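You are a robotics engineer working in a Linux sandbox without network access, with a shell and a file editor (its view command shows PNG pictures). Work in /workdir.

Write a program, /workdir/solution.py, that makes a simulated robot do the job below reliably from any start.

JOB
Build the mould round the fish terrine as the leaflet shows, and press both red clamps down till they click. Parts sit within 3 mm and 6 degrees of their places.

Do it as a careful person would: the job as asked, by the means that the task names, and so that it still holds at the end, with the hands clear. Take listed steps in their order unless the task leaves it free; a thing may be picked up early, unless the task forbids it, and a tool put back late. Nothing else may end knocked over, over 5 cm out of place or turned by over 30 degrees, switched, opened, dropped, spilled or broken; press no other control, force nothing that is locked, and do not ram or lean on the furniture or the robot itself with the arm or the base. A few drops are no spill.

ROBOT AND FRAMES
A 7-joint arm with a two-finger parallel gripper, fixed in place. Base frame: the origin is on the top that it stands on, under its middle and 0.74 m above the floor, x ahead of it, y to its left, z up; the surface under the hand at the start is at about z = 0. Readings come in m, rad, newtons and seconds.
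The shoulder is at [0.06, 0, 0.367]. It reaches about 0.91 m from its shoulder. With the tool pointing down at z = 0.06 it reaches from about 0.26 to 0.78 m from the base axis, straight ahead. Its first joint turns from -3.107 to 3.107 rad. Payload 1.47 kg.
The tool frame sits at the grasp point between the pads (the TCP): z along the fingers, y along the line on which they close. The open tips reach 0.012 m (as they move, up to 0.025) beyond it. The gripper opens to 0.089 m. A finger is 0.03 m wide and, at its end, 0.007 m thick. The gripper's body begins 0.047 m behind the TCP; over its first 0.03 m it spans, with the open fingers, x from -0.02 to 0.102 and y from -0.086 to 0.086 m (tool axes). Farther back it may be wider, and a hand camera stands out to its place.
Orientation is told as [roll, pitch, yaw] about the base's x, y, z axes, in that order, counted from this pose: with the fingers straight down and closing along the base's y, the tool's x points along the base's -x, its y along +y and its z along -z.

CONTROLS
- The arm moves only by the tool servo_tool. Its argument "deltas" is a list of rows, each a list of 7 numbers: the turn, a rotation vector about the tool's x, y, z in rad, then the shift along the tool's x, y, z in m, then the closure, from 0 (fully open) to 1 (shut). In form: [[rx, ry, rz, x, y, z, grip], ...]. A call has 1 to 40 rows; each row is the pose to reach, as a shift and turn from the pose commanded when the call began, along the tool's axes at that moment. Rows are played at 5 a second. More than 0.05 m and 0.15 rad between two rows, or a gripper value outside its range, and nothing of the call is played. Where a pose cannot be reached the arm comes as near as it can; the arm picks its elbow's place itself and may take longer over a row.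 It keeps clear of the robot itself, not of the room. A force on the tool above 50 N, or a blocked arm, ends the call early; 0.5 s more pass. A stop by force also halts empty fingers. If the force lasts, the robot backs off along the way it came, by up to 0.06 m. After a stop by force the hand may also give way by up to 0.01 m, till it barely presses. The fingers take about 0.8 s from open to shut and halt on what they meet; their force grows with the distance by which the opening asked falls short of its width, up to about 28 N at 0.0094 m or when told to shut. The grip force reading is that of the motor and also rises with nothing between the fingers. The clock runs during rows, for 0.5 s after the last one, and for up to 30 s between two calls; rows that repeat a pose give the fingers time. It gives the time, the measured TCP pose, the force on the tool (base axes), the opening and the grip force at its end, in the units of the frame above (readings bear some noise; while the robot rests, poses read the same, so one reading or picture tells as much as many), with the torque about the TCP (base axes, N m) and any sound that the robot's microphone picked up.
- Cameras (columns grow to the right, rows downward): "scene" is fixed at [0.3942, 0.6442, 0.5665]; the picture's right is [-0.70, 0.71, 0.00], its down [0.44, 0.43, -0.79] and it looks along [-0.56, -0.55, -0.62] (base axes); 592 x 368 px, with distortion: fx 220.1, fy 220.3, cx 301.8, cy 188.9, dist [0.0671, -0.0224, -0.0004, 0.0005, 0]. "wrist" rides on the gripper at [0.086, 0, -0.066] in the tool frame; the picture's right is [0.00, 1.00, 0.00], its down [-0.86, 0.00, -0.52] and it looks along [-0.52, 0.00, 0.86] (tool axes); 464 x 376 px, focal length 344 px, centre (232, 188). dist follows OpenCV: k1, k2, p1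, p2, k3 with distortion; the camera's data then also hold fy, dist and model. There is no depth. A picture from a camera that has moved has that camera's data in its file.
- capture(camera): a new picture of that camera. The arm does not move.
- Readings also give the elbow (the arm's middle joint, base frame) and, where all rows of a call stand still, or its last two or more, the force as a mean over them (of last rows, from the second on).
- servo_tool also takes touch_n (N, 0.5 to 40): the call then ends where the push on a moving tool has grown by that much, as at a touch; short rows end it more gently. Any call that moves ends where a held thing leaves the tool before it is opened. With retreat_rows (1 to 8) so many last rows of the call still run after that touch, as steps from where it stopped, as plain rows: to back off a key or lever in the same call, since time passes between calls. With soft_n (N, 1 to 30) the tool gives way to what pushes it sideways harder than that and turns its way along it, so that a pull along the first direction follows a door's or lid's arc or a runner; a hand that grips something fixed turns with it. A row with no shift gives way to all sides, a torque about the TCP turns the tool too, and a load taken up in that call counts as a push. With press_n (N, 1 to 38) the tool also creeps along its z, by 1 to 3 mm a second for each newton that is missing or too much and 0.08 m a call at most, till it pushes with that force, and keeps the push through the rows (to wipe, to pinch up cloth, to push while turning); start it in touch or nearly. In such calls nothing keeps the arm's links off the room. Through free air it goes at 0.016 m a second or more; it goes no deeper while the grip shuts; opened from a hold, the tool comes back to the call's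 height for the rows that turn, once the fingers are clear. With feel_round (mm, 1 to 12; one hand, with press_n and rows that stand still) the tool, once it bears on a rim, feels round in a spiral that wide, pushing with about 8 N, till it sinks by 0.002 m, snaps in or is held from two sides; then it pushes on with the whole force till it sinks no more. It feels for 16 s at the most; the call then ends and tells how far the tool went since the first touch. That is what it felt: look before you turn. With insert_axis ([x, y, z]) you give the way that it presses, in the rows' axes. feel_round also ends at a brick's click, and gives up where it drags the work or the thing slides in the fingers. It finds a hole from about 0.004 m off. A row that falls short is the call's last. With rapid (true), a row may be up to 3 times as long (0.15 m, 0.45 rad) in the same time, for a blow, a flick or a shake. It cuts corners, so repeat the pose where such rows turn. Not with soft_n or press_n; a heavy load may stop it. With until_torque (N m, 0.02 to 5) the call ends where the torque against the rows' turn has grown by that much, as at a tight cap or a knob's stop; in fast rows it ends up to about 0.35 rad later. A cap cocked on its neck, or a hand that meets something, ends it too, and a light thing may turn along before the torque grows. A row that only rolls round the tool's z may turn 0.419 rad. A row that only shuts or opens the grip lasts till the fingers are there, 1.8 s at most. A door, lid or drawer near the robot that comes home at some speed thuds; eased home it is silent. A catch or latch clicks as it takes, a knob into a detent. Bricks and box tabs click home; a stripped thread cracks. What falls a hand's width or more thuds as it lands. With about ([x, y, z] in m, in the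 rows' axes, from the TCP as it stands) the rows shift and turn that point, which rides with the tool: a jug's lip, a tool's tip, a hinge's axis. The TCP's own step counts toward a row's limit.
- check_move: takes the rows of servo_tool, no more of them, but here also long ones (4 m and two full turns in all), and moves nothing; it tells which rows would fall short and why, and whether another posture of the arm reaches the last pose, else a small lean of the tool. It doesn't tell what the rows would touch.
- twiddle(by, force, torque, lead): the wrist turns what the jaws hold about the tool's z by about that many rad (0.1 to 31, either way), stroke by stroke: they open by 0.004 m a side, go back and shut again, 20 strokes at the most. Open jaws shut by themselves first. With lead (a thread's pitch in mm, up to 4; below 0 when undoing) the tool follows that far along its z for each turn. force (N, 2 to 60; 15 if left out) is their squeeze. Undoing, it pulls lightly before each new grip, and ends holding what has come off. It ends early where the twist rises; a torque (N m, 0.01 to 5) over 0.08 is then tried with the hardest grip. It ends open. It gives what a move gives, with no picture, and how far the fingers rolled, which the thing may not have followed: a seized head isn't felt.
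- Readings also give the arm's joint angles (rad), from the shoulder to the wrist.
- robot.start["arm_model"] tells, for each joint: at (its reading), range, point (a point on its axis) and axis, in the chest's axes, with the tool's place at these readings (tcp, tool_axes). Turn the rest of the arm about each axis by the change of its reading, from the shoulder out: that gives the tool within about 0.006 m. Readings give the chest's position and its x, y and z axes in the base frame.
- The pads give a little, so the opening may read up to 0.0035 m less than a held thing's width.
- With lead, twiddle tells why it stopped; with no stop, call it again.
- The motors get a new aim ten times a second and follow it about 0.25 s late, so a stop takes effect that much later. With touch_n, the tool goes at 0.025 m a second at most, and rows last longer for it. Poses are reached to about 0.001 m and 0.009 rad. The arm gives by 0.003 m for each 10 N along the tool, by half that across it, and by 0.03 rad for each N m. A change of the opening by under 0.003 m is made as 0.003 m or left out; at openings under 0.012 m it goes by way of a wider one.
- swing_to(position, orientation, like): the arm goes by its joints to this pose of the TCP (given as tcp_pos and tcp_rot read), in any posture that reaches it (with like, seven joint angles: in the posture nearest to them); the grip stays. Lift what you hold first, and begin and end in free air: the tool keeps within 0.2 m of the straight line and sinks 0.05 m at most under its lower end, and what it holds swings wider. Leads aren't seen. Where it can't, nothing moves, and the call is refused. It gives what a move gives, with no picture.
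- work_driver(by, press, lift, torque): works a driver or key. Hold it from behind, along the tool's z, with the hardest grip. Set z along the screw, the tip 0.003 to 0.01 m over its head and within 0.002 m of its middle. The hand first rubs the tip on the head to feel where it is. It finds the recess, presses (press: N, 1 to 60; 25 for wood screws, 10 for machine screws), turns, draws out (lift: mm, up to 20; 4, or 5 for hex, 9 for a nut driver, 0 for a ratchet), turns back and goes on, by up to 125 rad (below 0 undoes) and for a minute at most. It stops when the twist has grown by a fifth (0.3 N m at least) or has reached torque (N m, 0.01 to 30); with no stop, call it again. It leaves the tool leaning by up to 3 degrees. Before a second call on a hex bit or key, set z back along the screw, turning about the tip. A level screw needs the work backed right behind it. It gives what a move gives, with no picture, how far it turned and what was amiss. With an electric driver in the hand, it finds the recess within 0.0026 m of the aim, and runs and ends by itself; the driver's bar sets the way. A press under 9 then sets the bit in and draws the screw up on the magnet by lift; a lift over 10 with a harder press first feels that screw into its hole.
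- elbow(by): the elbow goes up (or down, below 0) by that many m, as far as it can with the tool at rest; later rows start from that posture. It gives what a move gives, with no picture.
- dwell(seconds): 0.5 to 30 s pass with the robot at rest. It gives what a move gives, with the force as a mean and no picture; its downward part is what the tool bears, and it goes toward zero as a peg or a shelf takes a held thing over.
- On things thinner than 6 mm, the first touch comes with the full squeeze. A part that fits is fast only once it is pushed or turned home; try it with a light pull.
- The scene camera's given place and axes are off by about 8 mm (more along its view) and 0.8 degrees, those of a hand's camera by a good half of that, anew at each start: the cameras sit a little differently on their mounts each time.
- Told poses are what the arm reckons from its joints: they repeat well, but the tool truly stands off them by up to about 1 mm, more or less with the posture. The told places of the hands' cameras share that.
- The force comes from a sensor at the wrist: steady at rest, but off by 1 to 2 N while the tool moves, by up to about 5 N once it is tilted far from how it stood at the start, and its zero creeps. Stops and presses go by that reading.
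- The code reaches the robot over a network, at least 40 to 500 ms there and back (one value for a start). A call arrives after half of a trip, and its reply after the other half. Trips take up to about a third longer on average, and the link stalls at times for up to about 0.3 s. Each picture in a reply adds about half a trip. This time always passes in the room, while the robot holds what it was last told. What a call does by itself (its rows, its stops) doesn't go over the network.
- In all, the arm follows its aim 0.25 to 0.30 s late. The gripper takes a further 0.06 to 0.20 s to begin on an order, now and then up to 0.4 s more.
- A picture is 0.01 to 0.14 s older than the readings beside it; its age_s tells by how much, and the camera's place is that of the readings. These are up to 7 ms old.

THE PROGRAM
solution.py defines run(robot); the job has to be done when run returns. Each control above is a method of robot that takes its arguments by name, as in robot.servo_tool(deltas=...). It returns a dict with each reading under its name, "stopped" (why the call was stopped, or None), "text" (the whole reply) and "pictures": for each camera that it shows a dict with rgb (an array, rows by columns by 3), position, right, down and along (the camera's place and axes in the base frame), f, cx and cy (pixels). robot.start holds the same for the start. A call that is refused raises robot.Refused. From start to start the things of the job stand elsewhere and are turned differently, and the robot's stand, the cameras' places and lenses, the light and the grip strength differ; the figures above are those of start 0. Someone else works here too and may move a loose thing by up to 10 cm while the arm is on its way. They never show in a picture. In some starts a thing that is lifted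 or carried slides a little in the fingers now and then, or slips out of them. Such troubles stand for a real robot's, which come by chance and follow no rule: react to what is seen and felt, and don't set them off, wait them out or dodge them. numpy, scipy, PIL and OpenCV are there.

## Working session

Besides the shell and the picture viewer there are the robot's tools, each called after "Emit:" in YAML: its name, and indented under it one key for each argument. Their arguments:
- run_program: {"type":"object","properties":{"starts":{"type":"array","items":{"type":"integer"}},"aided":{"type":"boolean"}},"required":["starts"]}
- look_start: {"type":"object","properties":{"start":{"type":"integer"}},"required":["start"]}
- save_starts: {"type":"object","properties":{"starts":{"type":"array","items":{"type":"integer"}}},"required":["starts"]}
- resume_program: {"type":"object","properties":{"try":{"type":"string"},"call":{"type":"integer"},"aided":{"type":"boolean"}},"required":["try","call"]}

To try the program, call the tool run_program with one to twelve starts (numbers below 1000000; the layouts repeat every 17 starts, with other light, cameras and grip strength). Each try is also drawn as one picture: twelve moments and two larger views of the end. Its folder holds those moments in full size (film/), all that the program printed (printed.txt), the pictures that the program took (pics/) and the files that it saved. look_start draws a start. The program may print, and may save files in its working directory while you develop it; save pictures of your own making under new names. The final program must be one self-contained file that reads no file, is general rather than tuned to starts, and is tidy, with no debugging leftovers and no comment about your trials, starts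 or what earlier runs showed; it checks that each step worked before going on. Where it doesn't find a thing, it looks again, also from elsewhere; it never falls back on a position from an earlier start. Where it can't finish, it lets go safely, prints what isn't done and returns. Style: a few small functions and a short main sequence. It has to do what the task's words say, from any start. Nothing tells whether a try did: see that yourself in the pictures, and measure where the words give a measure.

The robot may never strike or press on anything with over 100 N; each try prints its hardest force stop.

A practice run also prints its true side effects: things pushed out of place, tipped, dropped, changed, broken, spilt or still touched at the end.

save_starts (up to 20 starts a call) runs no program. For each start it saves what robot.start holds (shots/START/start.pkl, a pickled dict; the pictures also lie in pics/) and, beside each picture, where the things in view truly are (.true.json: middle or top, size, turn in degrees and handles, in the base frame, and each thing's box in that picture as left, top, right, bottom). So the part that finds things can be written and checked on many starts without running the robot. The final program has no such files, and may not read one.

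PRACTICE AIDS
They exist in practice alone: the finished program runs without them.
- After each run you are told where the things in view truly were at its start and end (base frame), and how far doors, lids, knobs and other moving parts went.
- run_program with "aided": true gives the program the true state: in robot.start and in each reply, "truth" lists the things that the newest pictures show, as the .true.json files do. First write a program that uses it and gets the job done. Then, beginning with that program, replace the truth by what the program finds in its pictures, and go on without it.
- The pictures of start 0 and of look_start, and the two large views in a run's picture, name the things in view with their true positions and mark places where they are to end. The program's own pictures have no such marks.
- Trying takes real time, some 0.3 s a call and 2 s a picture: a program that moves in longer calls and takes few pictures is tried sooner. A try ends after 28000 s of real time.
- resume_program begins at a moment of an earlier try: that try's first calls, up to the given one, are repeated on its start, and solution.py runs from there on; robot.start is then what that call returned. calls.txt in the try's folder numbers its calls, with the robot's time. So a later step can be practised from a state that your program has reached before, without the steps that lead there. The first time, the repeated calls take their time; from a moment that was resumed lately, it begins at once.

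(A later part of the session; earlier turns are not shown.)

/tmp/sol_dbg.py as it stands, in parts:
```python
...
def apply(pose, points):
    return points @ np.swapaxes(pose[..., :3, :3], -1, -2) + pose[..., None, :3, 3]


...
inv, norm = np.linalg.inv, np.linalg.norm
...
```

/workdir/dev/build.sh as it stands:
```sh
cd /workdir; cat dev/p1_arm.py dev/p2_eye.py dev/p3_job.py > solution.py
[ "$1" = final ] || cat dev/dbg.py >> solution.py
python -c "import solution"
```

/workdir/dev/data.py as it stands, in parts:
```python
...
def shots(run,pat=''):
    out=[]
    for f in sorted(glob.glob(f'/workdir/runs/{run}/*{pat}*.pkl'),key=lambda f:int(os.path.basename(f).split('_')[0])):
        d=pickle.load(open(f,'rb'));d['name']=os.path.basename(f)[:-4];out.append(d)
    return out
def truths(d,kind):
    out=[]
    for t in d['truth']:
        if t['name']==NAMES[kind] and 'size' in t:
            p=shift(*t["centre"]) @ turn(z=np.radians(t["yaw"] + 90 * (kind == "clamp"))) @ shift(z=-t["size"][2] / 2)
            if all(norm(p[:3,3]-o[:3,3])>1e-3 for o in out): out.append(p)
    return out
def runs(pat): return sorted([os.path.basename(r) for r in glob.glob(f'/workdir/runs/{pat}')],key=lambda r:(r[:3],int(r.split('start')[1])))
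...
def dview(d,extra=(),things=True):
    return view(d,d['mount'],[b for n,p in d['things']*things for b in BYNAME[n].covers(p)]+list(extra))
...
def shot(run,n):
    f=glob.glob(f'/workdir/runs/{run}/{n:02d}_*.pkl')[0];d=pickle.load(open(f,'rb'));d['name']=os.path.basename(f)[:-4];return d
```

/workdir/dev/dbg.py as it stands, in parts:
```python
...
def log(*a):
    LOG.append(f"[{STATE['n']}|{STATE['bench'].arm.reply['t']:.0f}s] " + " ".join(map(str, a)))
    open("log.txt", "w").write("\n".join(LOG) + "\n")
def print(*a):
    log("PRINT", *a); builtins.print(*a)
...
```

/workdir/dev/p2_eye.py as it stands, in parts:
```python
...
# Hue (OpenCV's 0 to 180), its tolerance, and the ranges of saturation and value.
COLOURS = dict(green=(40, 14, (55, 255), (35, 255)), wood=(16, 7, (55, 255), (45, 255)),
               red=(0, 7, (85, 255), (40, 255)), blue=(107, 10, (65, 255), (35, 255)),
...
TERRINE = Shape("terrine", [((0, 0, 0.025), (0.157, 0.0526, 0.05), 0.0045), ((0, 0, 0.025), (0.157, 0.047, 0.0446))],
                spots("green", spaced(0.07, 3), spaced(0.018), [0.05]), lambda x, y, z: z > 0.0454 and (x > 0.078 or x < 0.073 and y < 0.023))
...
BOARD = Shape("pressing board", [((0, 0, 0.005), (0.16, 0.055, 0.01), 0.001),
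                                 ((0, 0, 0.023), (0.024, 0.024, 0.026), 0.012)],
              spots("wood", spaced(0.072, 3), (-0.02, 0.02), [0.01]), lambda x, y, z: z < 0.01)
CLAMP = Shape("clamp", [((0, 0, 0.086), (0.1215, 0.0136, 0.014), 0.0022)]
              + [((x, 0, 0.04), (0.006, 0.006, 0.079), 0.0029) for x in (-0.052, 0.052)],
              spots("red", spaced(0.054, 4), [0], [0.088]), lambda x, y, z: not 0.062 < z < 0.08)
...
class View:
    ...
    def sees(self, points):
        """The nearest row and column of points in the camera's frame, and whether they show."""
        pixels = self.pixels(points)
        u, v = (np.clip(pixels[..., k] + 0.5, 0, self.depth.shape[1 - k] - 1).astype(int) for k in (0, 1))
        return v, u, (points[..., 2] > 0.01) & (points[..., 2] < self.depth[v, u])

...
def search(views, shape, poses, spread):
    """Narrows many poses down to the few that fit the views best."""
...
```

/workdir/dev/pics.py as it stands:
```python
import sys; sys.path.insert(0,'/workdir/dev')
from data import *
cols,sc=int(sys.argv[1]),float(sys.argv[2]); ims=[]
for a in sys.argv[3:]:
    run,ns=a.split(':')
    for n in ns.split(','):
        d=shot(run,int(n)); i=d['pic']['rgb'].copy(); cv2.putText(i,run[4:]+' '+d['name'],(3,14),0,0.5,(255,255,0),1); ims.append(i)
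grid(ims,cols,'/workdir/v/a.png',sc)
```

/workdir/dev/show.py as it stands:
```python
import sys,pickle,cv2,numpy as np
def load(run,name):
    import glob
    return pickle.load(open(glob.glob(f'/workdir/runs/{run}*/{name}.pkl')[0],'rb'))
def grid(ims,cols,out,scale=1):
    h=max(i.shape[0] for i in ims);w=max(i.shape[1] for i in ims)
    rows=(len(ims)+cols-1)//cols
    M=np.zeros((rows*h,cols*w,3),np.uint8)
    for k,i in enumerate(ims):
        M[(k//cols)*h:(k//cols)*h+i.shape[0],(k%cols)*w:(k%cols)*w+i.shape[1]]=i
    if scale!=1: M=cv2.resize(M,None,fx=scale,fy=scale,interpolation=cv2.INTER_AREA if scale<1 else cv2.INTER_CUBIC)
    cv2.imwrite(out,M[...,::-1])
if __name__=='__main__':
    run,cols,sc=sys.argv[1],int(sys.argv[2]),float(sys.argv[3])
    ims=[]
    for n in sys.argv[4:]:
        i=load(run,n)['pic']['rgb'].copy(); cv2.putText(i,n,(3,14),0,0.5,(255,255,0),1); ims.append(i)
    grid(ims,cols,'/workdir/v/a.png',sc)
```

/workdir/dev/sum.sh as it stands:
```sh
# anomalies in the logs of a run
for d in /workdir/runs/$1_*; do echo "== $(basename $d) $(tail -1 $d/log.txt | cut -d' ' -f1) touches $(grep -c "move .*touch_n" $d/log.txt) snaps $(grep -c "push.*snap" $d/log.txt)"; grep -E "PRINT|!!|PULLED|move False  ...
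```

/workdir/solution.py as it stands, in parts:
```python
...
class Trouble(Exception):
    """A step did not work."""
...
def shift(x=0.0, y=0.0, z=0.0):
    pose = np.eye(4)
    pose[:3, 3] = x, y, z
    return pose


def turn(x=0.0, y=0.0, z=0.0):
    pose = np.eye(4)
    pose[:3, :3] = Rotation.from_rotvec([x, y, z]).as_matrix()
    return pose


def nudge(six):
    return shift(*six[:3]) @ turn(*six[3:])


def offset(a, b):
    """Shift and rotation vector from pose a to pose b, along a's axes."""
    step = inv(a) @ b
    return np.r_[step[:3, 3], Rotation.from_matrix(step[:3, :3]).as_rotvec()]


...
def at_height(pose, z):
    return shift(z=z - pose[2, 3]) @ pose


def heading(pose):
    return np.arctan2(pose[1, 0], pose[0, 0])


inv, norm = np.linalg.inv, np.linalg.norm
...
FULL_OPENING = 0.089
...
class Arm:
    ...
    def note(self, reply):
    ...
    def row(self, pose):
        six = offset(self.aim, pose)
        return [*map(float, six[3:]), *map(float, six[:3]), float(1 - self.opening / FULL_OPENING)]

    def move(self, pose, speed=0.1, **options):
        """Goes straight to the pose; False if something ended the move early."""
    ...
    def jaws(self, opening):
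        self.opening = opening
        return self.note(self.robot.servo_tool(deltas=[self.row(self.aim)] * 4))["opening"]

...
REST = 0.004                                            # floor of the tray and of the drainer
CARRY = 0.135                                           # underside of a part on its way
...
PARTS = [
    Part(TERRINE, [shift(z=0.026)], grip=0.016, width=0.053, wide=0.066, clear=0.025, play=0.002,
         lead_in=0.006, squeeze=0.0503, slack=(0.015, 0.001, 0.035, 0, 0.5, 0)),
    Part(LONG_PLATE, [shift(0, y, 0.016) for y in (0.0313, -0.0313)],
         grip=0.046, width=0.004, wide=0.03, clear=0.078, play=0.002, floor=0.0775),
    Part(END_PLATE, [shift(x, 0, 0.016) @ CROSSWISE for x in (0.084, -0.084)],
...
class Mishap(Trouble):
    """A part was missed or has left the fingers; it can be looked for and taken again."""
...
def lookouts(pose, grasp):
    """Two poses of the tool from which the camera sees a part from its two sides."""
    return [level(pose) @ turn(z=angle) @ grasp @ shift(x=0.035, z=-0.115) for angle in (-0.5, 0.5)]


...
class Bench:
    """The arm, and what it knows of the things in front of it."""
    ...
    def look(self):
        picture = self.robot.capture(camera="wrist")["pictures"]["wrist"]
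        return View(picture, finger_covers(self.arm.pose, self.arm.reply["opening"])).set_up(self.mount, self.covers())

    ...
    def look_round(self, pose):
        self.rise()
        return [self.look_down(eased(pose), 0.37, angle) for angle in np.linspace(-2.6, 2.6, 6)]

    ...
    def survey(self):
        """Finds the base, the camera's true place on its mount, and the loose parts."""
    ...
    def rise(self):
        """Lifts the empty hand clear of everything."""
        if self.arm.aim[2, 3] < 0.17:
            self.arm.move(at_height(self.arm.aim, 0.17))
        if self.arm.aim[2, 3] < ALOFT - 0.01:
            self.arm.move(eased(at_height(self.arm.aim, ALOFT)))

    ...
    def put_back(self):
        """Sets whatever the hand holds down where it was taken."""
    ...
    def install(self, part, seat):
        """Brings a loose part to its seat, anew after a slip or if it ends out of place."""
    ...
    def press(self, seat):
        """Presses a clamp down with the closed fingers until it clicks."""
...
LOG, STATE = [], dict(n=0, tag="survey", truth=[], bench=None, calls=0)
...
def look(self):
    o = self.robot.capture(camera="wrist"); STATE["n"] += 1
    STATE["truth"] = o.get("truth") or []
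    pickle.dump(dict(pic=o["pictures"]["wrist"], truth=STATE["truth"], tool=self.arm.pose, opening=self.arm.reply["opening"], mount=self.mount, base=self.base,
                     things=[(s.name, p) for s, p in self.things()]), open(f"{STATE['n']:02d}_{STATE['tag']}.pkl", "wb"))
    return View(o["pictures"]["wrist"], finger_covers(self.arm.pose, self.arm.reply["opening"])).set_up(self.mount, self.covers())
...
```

View /workdir/v/a.png

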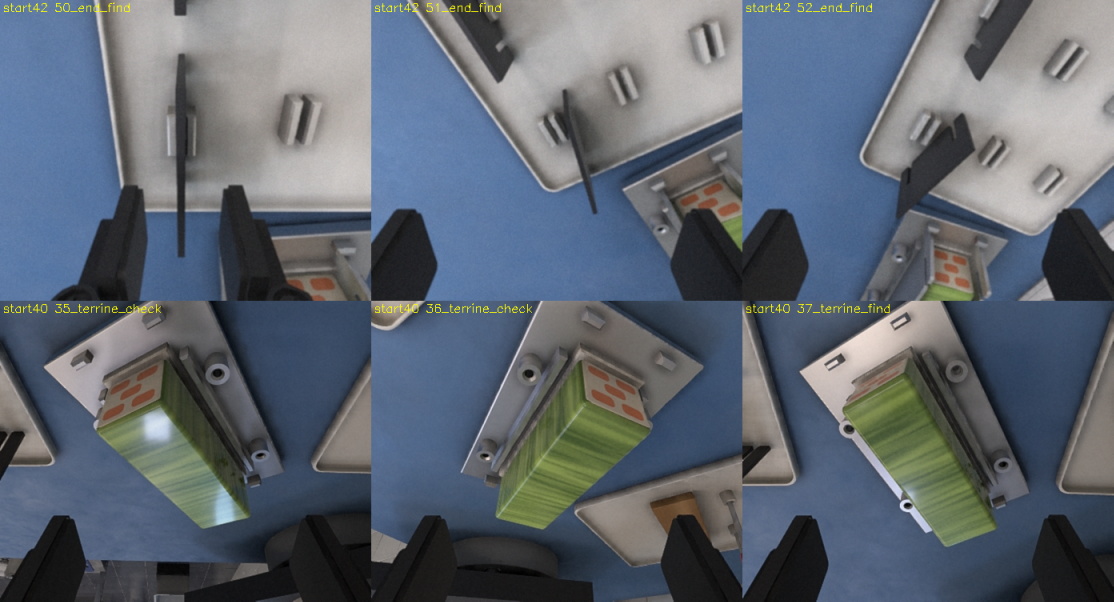

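```bash
cd /workdir; python - <<'E'
import re,glob,numpy as np
for f in sorted(glob.glob('runs/02[23]_*/log.txt')):
    cur=None;out=[];first=False
    for l in open(f):
        m=re.search(r'approach (\w+)',l)
        if m: cur=m.group(1); first=True
        m=re.search(r'in hand \[(.*?)\] err \[(.*?)\] (\S+) tilt (\S+)/(\d+)',l)
        if m:
            h=np.array(m.group(1).split(),float)[:3]*1e3; e=np.array(m.group(2).split(),float); d=h-e
            if np.abs(d).max()>2.5 or int(m.group(5))>2: out.append(f"{cur}{d.round().astype(int).tolist()}t{m.group(5)}")
    print(f.split('/')[1],' '.join(dict.fromkeys(out)))
import sys; sys.path.insert(0,'dev')
from data import *
for n in (34,35,36):
    d=shot('023_start40',n); v=dview(d); T=truths(d,'terrine')[0]
    hsv=cv2.cvtColor(cv2.GaussianBlur(d['pic']['rgb'],(0,0),0.9),cv2.COLOR_RGB2HSV)
    vv,u,s=v.sees(apply(inv(v.camera)@T,TERRINE.spots)); print(n,hsv[vv[s],u[s]].tolist()[:14])
E
```

```text
022_start13 
022_start15 
022_start19 
022_start3 
022_start4 terrine[15, 0, -9]t33 terrine[16, 0, -7]t27 terrine[-1, 0, 0]t3
022_start6 
023_start34 terrine[0, -1, -11]t1 terrine[0, 0, -11]t0 terrine[0, 0, -9]t1 end[0, 0, -6]t1
023_start35 
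023_start36 end[0, -1, -3]t1 end[1, -1, -3]t1
023_start37 terrine[0, 0, -4]t0 terrine[1, 0, -5]t0
023_start38 terrine[0, -1, -3]t0 terrine[0, -1, -3]t1 clamp[0, 0, -4]t0 clamp[1, 0, -3]t0 clamp[0, 0, -5]t0 clamp[0, 0, -6]t0
023_start39 terrine[0, 0, -8]t0 long[0, 0, -4]t0
023_start40 clamp[1, 0, -4]t0
023_start41 end[2, -1, -3]t0 clamp[1, 0, -4]t1
023_start42 end[0, 0, -5]t0 end[0, -1, -4]t0
023_start43 long[0, -1, -5]t0 clamp[0, 1, -5]t0 clamp[1, 0, -5]t0
023_start44 long[0, 0, -5]t0 long[0, 1, -5]t0 clamp[0, 0, -11]t0 clamp[0, 0, -11]t1
023_start45 
34 [[35, 30, 92], [38, 36, 77], [38, 44, 92], [39, 65, 78], [65, 17, 89], [41, 49, 73], [40, 152, 52], [41, 187, 45], [35, 126, 91], [35, 125, 90], [35, 134, 97]]
35 [[53, 44, 134], [63, 40, 134], [48, 41, 144], [44, 50, 153], [44, 56, 146], [41, 53, 155], [51, 48, 144], [95, 44, 187], [47, 52, 143], [90, 34, 128], [65, 34, 129], [60, 34, 114], [81, 40, 147], [99, 59, 185]]
36 [[38, 114, 123], [39, 116, 114], [38, 115, 124], [37, 116, 138], [38, 114, 136], [37, 116, 138], [37, 112, 139], [38, 117, 140], [38, 114, 134], [43, 119, 86], [40, 114, 98], [44, 116, 86], [38, 113, 124], [38, 108, 125]]
```

```bash
cd /workdir; cat > dev/t12.py <<'E'
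import sys; sys.path.insert(0,'/workdir/dev')
from data import *
run='023_start42'
D=next(truths(d,'drainer')[0] for d in shots(run,'survey') if truths(d,'drainer'))
d0=shot(run,20); print([ (t['name'],t['size']) for t in d0['truth'] if 'size' in t and 'drain' in t['name']], D[:3,3])
for k in ('long','end'): print(k,[ (inv(D)@p)[:3,3].round(4) for d in shots(run,'survey')[17:19] for p in truths(d,k)])
ims=[]
for n,(cx,cy) in ((50,(378,150)),(52,(405,80)),(52,(215,195)),(51,(420,55))):
    d=shot(run,n); im=cv2.getRectSubPix(d['pic']['rgb'],(100,100),(cx,cy)); ims.append(cv2.resize(im,None,fx=3,fy=3,interpolation=cv2.INTER_CUBIC))
for n,(cx,cy) in ((72,(192,80)),(72,(250,178)),(73,(260,85)),(73,(230,170))):
    d=shot('022_start15',n); im=cv2.getRectSubPix(d['pic']['rgb'],(100,100),(cx,cy)); ims.append(cv2.resize(im,None,fx=3,fy=3,interpolation=cv2.INTER_CUBIC))
grid(ims,4,'/workdir/v/a.png')
E
python dev/t12.py
```

```text
[('plate drainer', [0.25, 0.23, 0.02])] [0.657 0.241 0.   ]
long [array([0.   , 0.   , 0.004]), array([0.0003, 0.0722, 0.004 ]), array([0.   , 0.   , 0.004]), array([0.0003, 0.0722, 0.004 ])]
end [array([-0.0576, -0.0721,  0.004 ]), array([ 0.0584, -0.0723,  0.004 ]), array([-0.0576, -0.0721,  0.004 ]), array([ 0.0584, -0.0723,  0.004 ])]
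```

View /workdir/v/a.png

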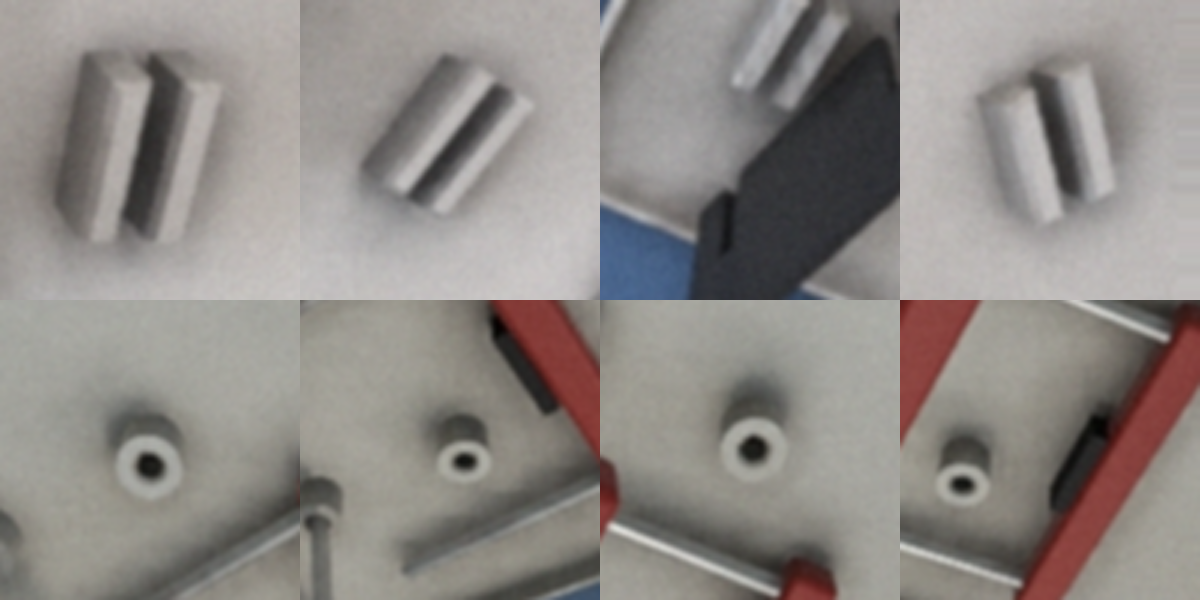

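```bash
cd /workdir; cat > dev/t13.py <<'E'
import sys; sys.path.insert(0,'/workdir/dev')
from data import *
run='023_start42'
D=next(truths(d,'drainer')[0] for d in shots(run,'survey') if truths(d,'drainer'))
def back(d,px,z,F):
    v=dview(d); r=v.camera[:3,:3]@np.r_[(np.array(px)-v.middle)/v.focus,1]; o=v.camera[:3,3]; p=o+r*(z-o[2])/r[2]
    return (inv(F)@np.r_[p,1])[:2].round(4)
d=shot(run,50)
for c in ((115,82),(140,82),(90,238),(112,238),(197,83),(220,85),(160,240),(180,238)): print(back(d,(378+(c[0]-150)/3,150+(c[1]-150)/3),0.02,D),end=' ')
print(); 
for c in ((85,52),(57,205)): print(back(d,(378+(c[0]-150)/3,150+(c[1]-150)/3),0.004,D),end=' ')
d=shot(run,52);print()
for c in ((406,77),(313,188),(384,224),(227,160)): print(back(d,c,0.02,D),end=' ')
import pickle
print()
for r in ('023_start42',):
    for l in open(f'runs/{r}/calls.txt').readlines()[60:64]: print(l[:200],end='')
E
python dev/t13.py; grep -n "contact_force\|dwell" dev/x_job*.py | head -5
```

```text
[ 0.035  -0.0081] [ 0.0349 -0.0043] [ 0.0618 -0.0067] [ 0.0618 -0.0031] [0.0351 0.0043] [0.0354 0.0079] [0.0621 0.0049] [0.0618 0.0081] 
[ 0.0357 -0.0073] [ 0.0639 -0.007 ] 
[-0.0509 -0.0013] [ 0.0445 -0.0052] [0.0449 0.0653] [ 0.0547 -0.0734] 
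61 105.3 s servo_tool
62 107.1 s servo_tool
63 110.1 s servo_tool
64 112.1 s servo_tool
dev/x_job2.py:102:        arm.robot.dwell(seconds=1.0)
dev/x_job3.py:103:        arm.robot.dwell(seconds=1.0)
```

```bash
cd /workdir; python - <<'E'
p='dev/p2_eye.py'; s=open(p).read()
s=s.replace("green=(40, 14, (55, 255), (35, 255))","green=(46, 20, (30, 255), (35, 255))")
open(p,'w').write(s)
E
cat > dev/x_drop.py <<'E'

# ---- practice: let go of parts on their way
import random
DROP = dict(kinds=KINDS, done={}, rng=None)
_put0 = Bench.put
def drop_put(self, part, seat, grasp):
    if DROP["rng"] is None: DROP["rng"] = random.Random(int(1e5 * abs(self.mount[0, 3])) + SEED)
    key = (part.shape.name, len([1 for s, _ in self.built if s is part.shape]) + STATE.get("skipped", {}).get(part.shape.name, 0))
    if key in DROP["done"] or DROP["rng"].random() > DROP["kinds"].get(part.shape.name, 0):
        DROP["done"][key] = 1
        return _put0(self, part, seat, grasp)
    DROP["done"][key] = 1
    arm = self.arm
    six = offset(arm.aim, at_height(self.base @ seat, CARRY) @ grasp)
    count = int(np.clip(5 * max(norm(six[:3]) / 0.1, norm(six[3:]) / 0.4) + 1, 1, 38))
    k0 = max(1, int(count * DROP["rng"].uniform(0.0, 0.85)))
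    rows = []
    for k in range(1, min(count, k0 + 2) + 1):
        if k == k0: arm.opening = part.width + 0.02
        rows.append(arm.row(arm.aim @ nudge(six * k / count)))
    arm.note(self.robot.servo_tool(deltas=rows)); arm.aim = arm.pose; self.taken_at = None
    log("!! DROPPED", part.shape.name, round(k0 / count, 2), arm.pose[:3, 3])
    if ONLY_LOOK and part.shape not in (TERRINE, BOARD):
        STATE["tag"] = part.shape.name.split()[0] + "_fallen"
        guess = shift(*arm.pose[:2, 3], REST) @ turn(z=heading(arm.pose @ inv(grasp)))
        arm.jaws(FULL_OPENING)
        for tool in lookouts(guess, grasp):
            arm.move(tool); self.look()
        self.look_round(guess)
        STATE.setdefault("skipped", {})[part.shape.name] = STATE.get("skipped", {}).get(part.shape.name, 0) + 1
        raise Trouble("skip")
    raise Mishap("dropped")
Bench.put = drop_put
def run(robot):
    bench = Bench(robot)
    bench.survey()
    for part, seat in [(part, seat) for part in PARTS for seat in part.seats]:
        try:
            bench.arm.heard = ""
            bench.install(part, seat)
            if part.shape is CLAMP:
                bench.press(seat)
        except (Trouble, robot.Refused) as trouble:
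            log("!! FAILED", part.shape.name, trouble)
            bench.put_back()
            if not ONLY_LOOK: break
    bench.rise()
E
sh dev/build.sh; cat >> solution.py <<'E'
KINDS, SEED, ONLY_LOOK = {"terrine": 1, "long plate": 1, "end plate": 1, "pressing board": 1, "clamp": 1}, 0, True
import builtins; builtins.print = lambda *a, **k: None
E
cat dev/x_drop.py >> solution.py; python -c "import solution"
```

```text
(no output)
```

Emit:
run_program:
  starts: [35,43,44,45,50,48]
  aided: true

```text
start 35: the program ran to its end; ended at 1315 s after 667 calls; force stops 0; side effects: none; picture: runs/024_start35/film.png
truly, at the start (base frame, m): mould base middle [0.396, -0.205, 0.016], turned -94.0 degrees; long side plate middle [0.654, -0.333, 0.037], turned 174.0 degrees; end plate middle [0.72, -0.267, 0.037], turned 174.0 degrees; long side plate middle [0.646, -0.404, 0.037], turned 174.0 degrees; end plate middle [0.604, -0.255, 0.037], turned 174.0 degrees; fish terrine middle [0.15, -0.225, 0.029], turned 180.0 degrees; pressing board middle [0.15, -0.301, 0.022], turned 180.0 degrees; bridge clamp middle [0.15, -0.363, 0.051], turned -90.0 degrees; bridge clamp middle [0.15, -0.414, 0.051], turned -90.0 degrees; plate drainer middle [0.654, -0.333, 0.01], turned 174.0 degrees
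truly, at the end (base frame, m): mould base middle [0.396, -0.205, 0.016], turned -94.0 degrees; long side plate middle [0.517, -0.226, 0.016], turned 107.0 degrees; end plate middle [0.601, -0.165, 0.009], turned 174.0 degrees; long side plate middle [0.531, -0.33, 0.046], turned -179.0 degrees; end plate middle [0.601, -0.189, 0.01], turned 172.0 degrees; fish terrine middle [0.403, -0.227, 0.055], turned -99.0 degrees; pressing board middle [0.184, -0.282, 0.022], turned -165.0 degrees; bridge clamp middle [0.209, -0.092, 0.007], turned 58.0 degrees; bridge clamp middle [0.13, -0.227, 0.051], turned -95.0 degrees; terrine mould leaflet middle [0.414, -0.584, 0.133], turned 179.0 degrees; terrine tray middle [0.15, -0.313, 0.009], turned -180.0 degrees

start 43: the program ran to its end; ended at 824 s after 417 calls; force stops 0; side effects: tm side0 was dropped, not set down; tm loaf was dropped, not set down; tm side1 was dropped, not set down; tm bridge0 was dropped, not set down; tm bridge1 was dropped, not set down; picture: runs/024_start43/film.png
truly, at the start (base frame, m): mould base middle [0.217, 0.41, 0.016], turned -172.0 degrees; long side plate middle [0.321, 0.667, 0.037], turned -92.0 degrees; end plate middle [0.251, 0.728, 0.037], turned -92.0 degrees; long side plate middle [0.393, 0.665, 0.037], turned -92.0 degrees; end plate middle [0.246, 0.612, 0.037], turned -92.0 degrees; fish terrine middle [0.22, 0.172, 0.029], turned -90.0 degrees; pressing board middle [0.296, 0.172, 0.022], turned -90.0 degrees; bridge clamp middle [0.358, 0.172, 0.051], turned 0.0 degrees; bridge clamp middle [0.41, 0.172, 0.051], turned 0.0 degrees; terrine tray middle [0.308, 0.172, 0.009], turned -90.0 degrees
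truly, at the end (base frame, m): mould base middle [0.217, 0.41, 0.016], turned -172.0 degrees; long side plate middle [0.259, 0.53, 0.02], turned -147.0 degrees; end plate middle [0.144, 0.494, 0.022], turned -77.0 degrees; long side plate middle [0.316, 0.508, 0.029], turned -78.0 degrees; end plate middle [0.212, 0.551, 0.022], turned -93.0 degrees; fish terrine middle [0.216, 0.411, 0.051], turned 8.0 degrees; pressing board middle [0.318, 0.147, 0.022], turned -90.0 degrees; bridge clamp middle [0.323, 0.421, 0.078], turned 8.0 degrees; bridge clamp middle [0.199, 0.211, 0.015], turned -175.0 degrees; terrine tray middle [0.308, 0.172, 0.009], turned -90.0 degrees; terrine mould leaflet middle [0.575, 0.394, 0.133], turned -91.0 degrees

start 44: the program ran to its end; ended at 988 s after 534 calls; force stops 0; side effects: tm loaf was dropped, not set down; tm bridge1 was dropped, not set down; tm lid was dropped, not set down; tm side1 was dropped, not set down; tm bridge0 was dropped, not set down; picture: runs/024_start44/film.png
truly, at the start (base frame, m): mould base middle [0.447, 0.158, 0.016], turned -43.0 degrees; long side plate middle [0.696, 0.254, 0.037], turned -130.0 degrees; end plate middle [0.678, 0.345, 0.037], turned -130.0 degrees; long side plate middle [0.751, 0.207, 0.037], turned -130.0 degrees; end plate middle [0.603, 0.256, 0.037], turned -130.0 degrees; fish terrine middle [0.259, -0.057, 0.029], turned -133.0 degrees; pressing board middle [0.314, -0.109, 0.022], turned -133.0 degrees; bridge clamp middle [0.359, -0.151, 0.051], turned -43.0 degrees; bridge clamp middle [0.397, -0.187, 0.051], turned -43.0 degrees; terrine mould leaflet middle [0.687, -0.109, 0.133], turned -135.0 degrees; terrine tray middle [0.323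, -0.117, 0.009], turned -133.0 degrees
truly, at the end (base frame, m): mould base middle [0.447, 0.158, 0.016], turned -43.0 degrees; long side plate middle [0.52, 0.202, 0.02], turned -43.0 degrees; end plate middle [0.577, 0.268, 0.037], turned -131.0 degrees; long side plate middle [0.609, 0.188, 0.035], turned -116.0 degrees; end plate middle [0.603, 0.258, 0.037], turned -130.0 degrees; fish terrine middle [0.448, 0.16, 0.051], turned -43.0 degrees; pressing board middle [0.48, 0.195, 0.061], turned -43.0 degrees; bridge clamp middle [0.247, 0.036, 0.015], turned 116.0 degrees; bridge clamp middle [0.315, -0.145, 0.051], turned -43.0 degrees; terrine mould leaflet middle [0.687, -0.109, 0.133], turned -135.0 degrees; terrine tray middle [0.323, -0.117, 0.009], turned -133.0 degrees

start 45: the program ran to its end; ended at 705 s after 402 calls; force stops 0; side effects: tm bridge0 was dropped, not set down; tm lid was dropped, not set down; tm bridge1 was dropped, not set down; tm side1 was dropped, not set down; picture: runs/024_start45/film.png
truly, at the start (base frame, m): mould base middle [0.47, -0.311, 0.016], turned 98.0 degrees; long side plate middle [0.694, -0.342, 0.037], turned 179.0 degrees; end plate middle [0.751, -0.271, 0.038], turned 179.0 degrees; long side plate middle [0.693, -0.413, 0.037], turned 179.0 degrees; end plate middle [0.637, -0.269, 0.037], turned 179.0 degrees; fish terrine middle [0.139, -0.224, 0.029], turned -176.0 degrees; pressing board middle [0.144, -0.3, 0.022], turned -176.0 degrees; bridge clamp middle [0.148, -0.362, 0.051], turned -86.0 degrees; bridge clamp middle [0.152, -0.414, 0.051], turned -86.0 degrees
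truly, at the end (base frame, m): mould base middle [0.47, -0.311, 0.016], turned 98.0 degrees; long side plate middle [0.376, -0.349, 0.002], turned 98.0 degrees; end plate middle [0.59, -0.307, 0.049], turned 178.0 degrees; long side plate middle [0.54, -0.291, 0.027], turned -90.0 degrees; end plate middle [0.615, -0.214, 0.012], turned 170.0 degrees; fish terrine middle [0.469, -0.31, 0.051], turned -82.0 degrees; pressing board middle [0.47, -0.311, 0.094], turned -82.0 degrees; bridge clamp middle [0.19, -0.167, 0.018], turned 95.0 degrees; bridge clamp middle [0.339, -0.343, 0.011], turned -154.0 degrees; terrine mould leaflet middle [0.517, -0.577, 0.133], turned 180.0 degrees; terrine tray middle [0.145, -0.312, 0.009], turned -176.0 degrees

start 50: the program ran to its end; ended at 852 s after 464 calls; force stops 0; side effects: tm lid was dropped, not set down; tm side0 was dropped, not set down; tm bridge1 was dropped, not set down; picture: runs/024_start50/film.png
truly, at the start (base frame, m): mould base middle [0.277, 0.414, 0.016], turned -17.0 degrees; long side plate middle [0.329, 0.671, 0.037], turned -97.0 degrees; end plate middle [0.265, 0.737, 0.037], turned -97.0 degrees; long side plate middle [0.401, 0.661, 0.037], turned -97.0 degrees; end plate middle [0.25, 0.622, 0.037], turned -97.0 degrees; fish terrine middle [0.225, 0.15, 0.029], turned -90.0 degrees; pressing board middle [0.301, 0.15, 0.022], turned -90.0 degrees; bridge clamp middle [0.363, 0.15, 0.051], turned 0.0 degrees; bridge clamp middle [0.415, 0.15, 0.051], turned 0.0 degrees; terrine mould leaflet middle [0.574, 0.374, 0.133], turned -90.0 degrees; terrine tray middle [0.313, 0.15, 0.009], turned -90.0 degrees
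truly, at the end (base frame, m): mould base middle [0.277, 0.414, 0.016], turned -17.0 degrees; long side plate middle [0.307, 0.559, 0.021], turned -90.0 degrees; end plate middle [0.237, 0.54, 0.026], turned -100.0 degrees; long side plate middle [0.318, 0.529, 0.03], turned -62.0 degrees; end plate middle [0.188, 0.564, 0.013], turned -90.0 degrees; fish terrine middle [0.278, 0.416, 0.051], turned -17.0 degrees; pressing board middle [0.298, 0.48, 0.052], turned 158.0 degrees; bridge clamp middle [0.329, 0.178, 0.011], turned 177.0 degrees; bridge clamp middle [0.431, 0.161, 0.024], turned 177.0 degrees; terrine mould leaflet middle [0.577, 0.374, 0.133], turned -89.0 degrees; terrine tray middle [0.313, 0.15, 0.009], turned -90.0 degrees

start 48: the program ran to its end; ended at 1075 s after 604 calls; force stops 0; side effects: tm side1 was dropped, not set down; tm bridge1 was dropped, not set down; tm side0 was dropped, not set down; tm bridge0 was dropped, not set down; picture: runs/024_start48/film.png
truly, at the start (base frame, m): mould base middle [0.512, 0.058, 0.016], turned 159.0 degrees; long side plate middle [0.707, 0.261, 0.037], turned -129.0 degrees; end plate middle [0.688, 0.351, 0.037], turned -129.0 degrees; long side plate middle [0.763, 0.215, 0.037], turned -129.0 degrees; end plate middle [0.615, 0.261, 0.037], turned -129.0 degrees; fish terrine middle [0.265, -0.053, 0.029], turned -135.0 degrees; pressing board middle [0.319, -0.107, 0.022], turned -135.0 degrees; bridge clamp middle [0.362, -0.15, 0.051], turned -45.0 degrees; bridge clamp middle [0.399, -0.187, 0.051], turned -45.0 degrees; terrine mould leaflet middle [0.687, -0.121, 0.133], turned -134.0 degrees; terrine tray middle [0.327, -0.115, 0.009], turned -135.0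 degrees; plate drainer middle [0.707, 0.261, 0.01], turned -129.0 degrees
truly, at the end (base frame, m): mould base middle [0.512, 0.058, 0.016], turned 159.0 degrees; long side plate middle [0.602, 0.249, 0.043], turned -132.0 degrees; end plate middle [0.569, 0.149, 0.017], turned -139.0 degrees; long side plate middle [0.653, 0.174, 0.021], turned -108.0 degrees; end plate middle [0.609, 0.268, 0.037], turned -131.0 degrees; fish terrine middle [0.45, -0.03, 0.036], turned 166.0 degrees; pressing board middle [0.485, 0.054, 0.047], turned -17.0 degrees; bridge clamp middle [0.384, -0.09, 0.062], turned -41.0 degrees; bridge clamp middle [0.495, -0.041, 0.061], turned 17.0 degrees; terrine mould leaflet middle [0.687, -0.121, 0.133], turned -134.0 degrees; terrine tray middle [0.327, -0.115, 0.009], turned -135.0 degrees
```

```bash
cd /workdir; cat > dev/fallen.py <<'E'
import sys; sys.path.insert(0,'/workdir/dev')
from data import *
ims=[]
for run in runs(sys.argv[1]+'*'):
    ds=shots(run,sys.argv[2]+'_fallen')
    for k in range(0,len(ds),8):
        d=ds[k]; i=d['pic']['rgb'].copy(); cv2.putText(i,run[9:]+' '+d['name'][:7],(3,24),0,0.9,(255,255,0),2); ims.append(i)
grid(ims,4,'/workdir/v/a.png',0.6)
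E
python dev/fallen.py 024 long; cp v/a.png v/b.png; python dev/fallen.py 024 end;  cp v/a.png v/c.png; python dev/fallen.py 024 clamp; sh dev/sum.sh 024 100 | grep -E "==|FAILED (terr|press)"
```

```text
== 024_start35 [164|1315s] touches 53 snaps 0
[43|341s] !! FAILED terrine the terrine does not come to sit in its place
[142|1172s] !! FAILED pressing board the pressing board does not come to sit in its place
== 024_start43 [119|824s] touches 15 snaps 0
[97|690s] !! FAILED pressing board the pressing board does not come to sit in its place
== 024_start44 [139|988s] touches 22 snaps 0
[117|862s] !! FAILED pressing board the pressing board does not come to sit in its place
== 024_start45 [117|705s] touches 14 snaps 0
== 024_start48 [149|1075s] touches 23 snaps 0
[45|305s] !! FAILED terrine the terrine does not come to sit in its place
[127|954s] !! FAILED pressing board the pressing board does not come to sit in its place
== 024_start50 [128|852s] touches 17 snaps 0
[106|728s] !! FAILED pressing board the pressing board does not come to sit in its place
```

View /workdir/v/b.png

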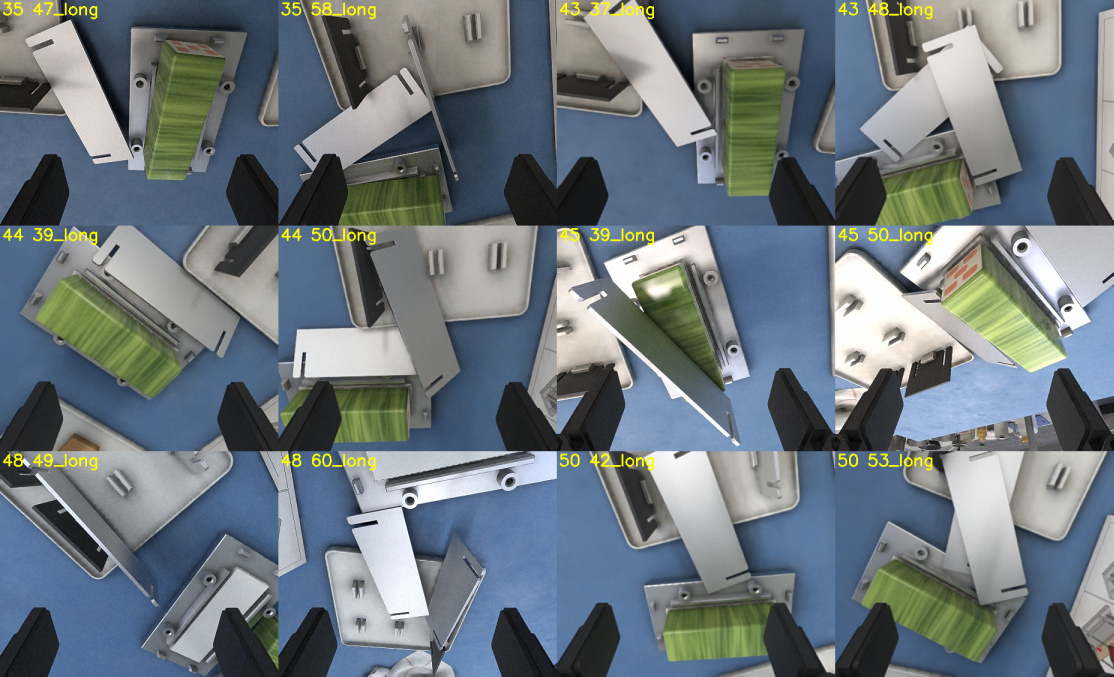

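View /workdir/v/c.png

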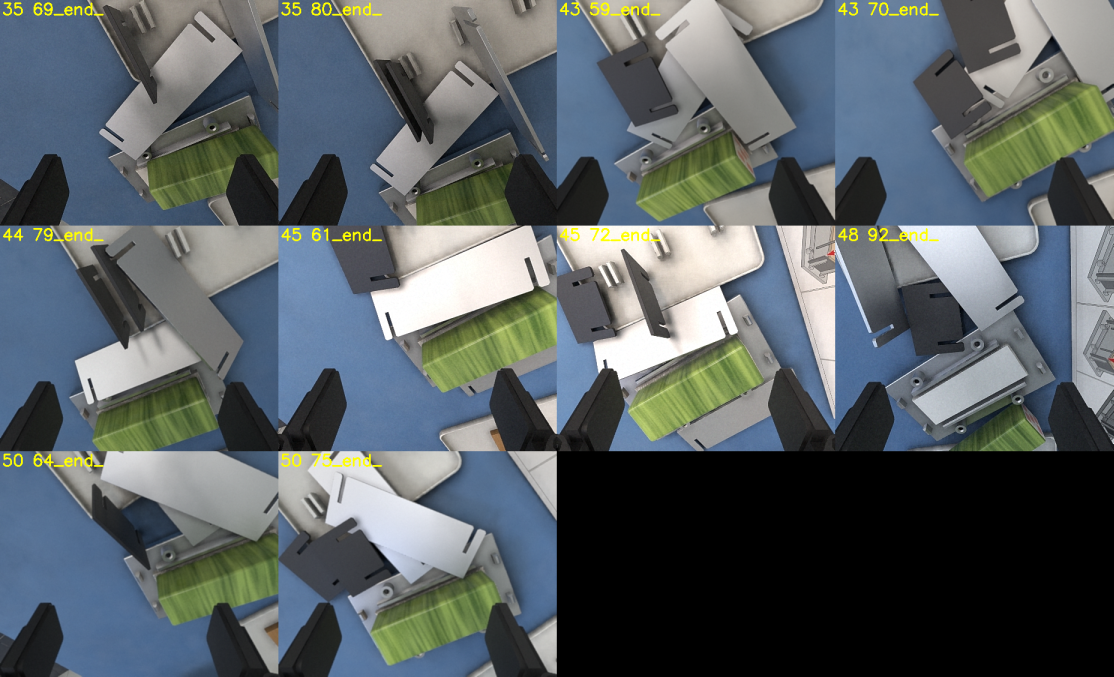

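View /workdir/v/a.png

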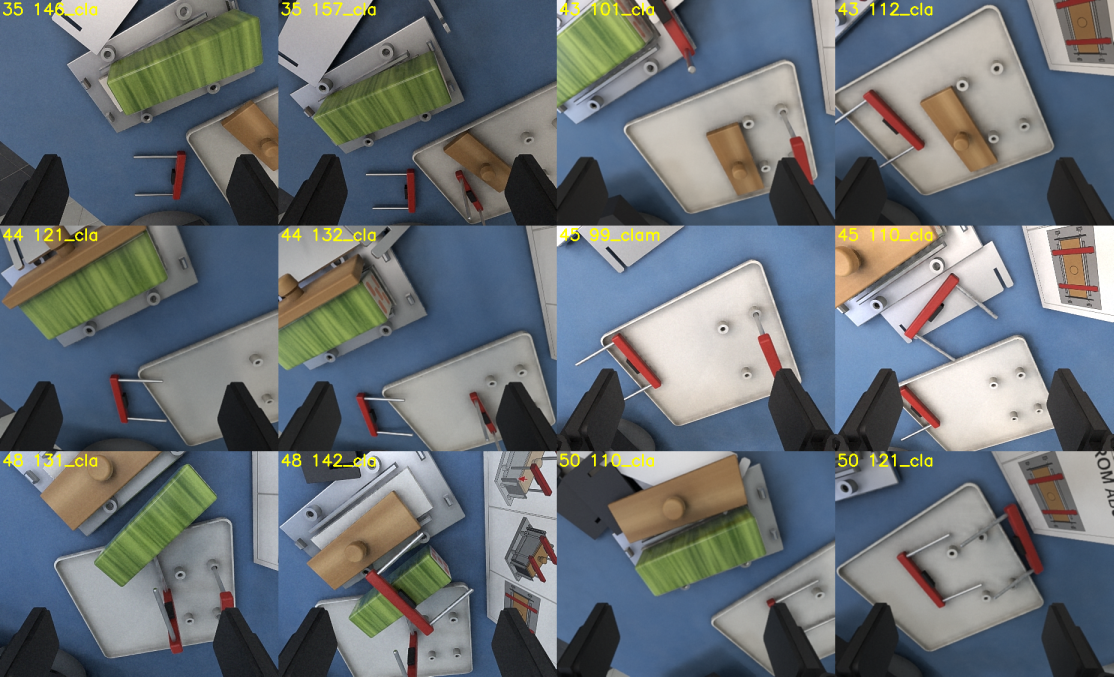

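```bash
cd /workdir; grep -E "^\[(2[6-9]|3[0-4])\|" runs/024_start35/log.txt | grep -v "ways" | cut -c1-140 | tail -12; echo; grep -E "^\[(2[6-9]|3[0-6])\|" runs/024_start48/log.txt | grep -v ways| cut -c1-140 | tail -18; python dev/pics.py 4 0.6 024_start35:27,29 024_start48:27,30; grep -rh "weight\|dwell" runs/01[0-5]*/printed.txt | head -12
```

```text
[30|185s]     fit terrine 2 0.65 [ 0.4069 -0.2298  0.026 ] 1.384 0.0
[31|192s]     fit terrine 1 0.72 [ 0.4069 -0.2305  0.026 ] 1.377 0.0
[31|192s] approach terrine err [-0.8  1.9 -5. ] -0.1 tilt 0.0/86 lean -0.0 [-0.6  0.3 -0.   2.4  0.   0.4  1.2]
[31|195s]   move True {'touch_n': 4} [ 0.0004 -0.0004  0.0003] 0.0655  None
[31|199s]   move False {'speed': 0.06} [-0.0001 -0.0003 -0.082 ] 0.0503 row 3: the held thing left the tool; th None
[31|199s] PRINT the terrine slipped out; trying again
[33|219s]     fit terrine 2 0.65 [ 0.4055 -0.2287  0.026 ] 1.388 0.0
[34|226s]     fit terrine 1 0.73 [ 0.4061 -0.2293  0.026 ] 1.378 0.0
[34|226s] approach terrine err [-0.6  1.9 -5. ] -0.0 tilt 0.0/86 lean -0.0 [-0.5  0.3 -0.1  2.5  0.   0.4  1.1]
[34|230s]   move True {'touch_n': 4} [0.0002 0.0004 0.0002] 0.0659  None
[34|233s]   move False {'speed': 0.06} [-0.0005  0.0006 -0.0766] 0.0503 row 4: the held thing left the tool; th None
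[34|233s] PRINT the terrine slipped out; trying again

[28|140s]     fit terrine 2 0.4 [0.4436 0.0126 0.026 ] -0.054 0.0
[28|140s]     fit terrine 2 0.36 [0.4532 0.0092 0.0216] 2.911 0.166
[30|159s]     fit terrine 2 0.2 [0.4451 0.0058 0.004 ] -0.126 0.0
[30|159s]     fit terrine 2 0.37 [ 0.4437 -0.0023 -0.0101] -0.06 0.133
[30|159s]     fit terrine 2 0.45 [ 0.4523 -0.028   0.004 ] 3.029 0.0
[30|159s]     fit terrine 2 0.56 [ 0.4474 -0.0224  0.007 ] 2.962 0.154
[32|176s]     fit terrine 2 0.51 [ 0.4519 -0.0276  0.004 ] -0.133 0.0
[32|176s]     fit terrine 2 0.67 [ 0.4494 -0.0167  0.0148] -0.179 0.196
[33|182s]     fit terrine 1 0.46 [ 0.449  -0.0188  0.0144] -0.182 0.196
[33|182s] approach terrine err [-0.3 -2.2 -4.4] -0.3 tilt 11.2/32 lean -0.0 [ 0.   0.3 -0.1  2.4  0.4  0.5 -0.3]
[33|184s]   move False {'touch_n': 4} [-0.0008  0.      0.0238] 0.066 row 3: the force on the tool changed by None
[33|184s] PRINT the fingers met something at the terrine; trying again
[35|203s]     fit terrine 2 0.44 [ 0.4556 -0.0143  0.004 ] -0.225 0.0
[35|203s]     fit terrine 2 0.59 [ 0.4521 -0.0128  0.0177] -0.18 0.207
[36|209s]     fit terrine 1 0.26 [ 0.4524 -0.0111  0.0181] -0.18 0.207
[36|209s] approach terrine err [ 1.5  1.3 -1.9] -0.3 tilt 11.8/42 lean -0.0 [ 0.2  0.3 -0.3  2.4  0.5  0.6 -0.3]
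[36|212s]   move False {'touch_n': 4} [-0.0001 -0.0002  0.0196] 0.066 row 3: the force on the tool changed by None
[36|212s] PRINT the fingers met something at the terrine; trying again
```

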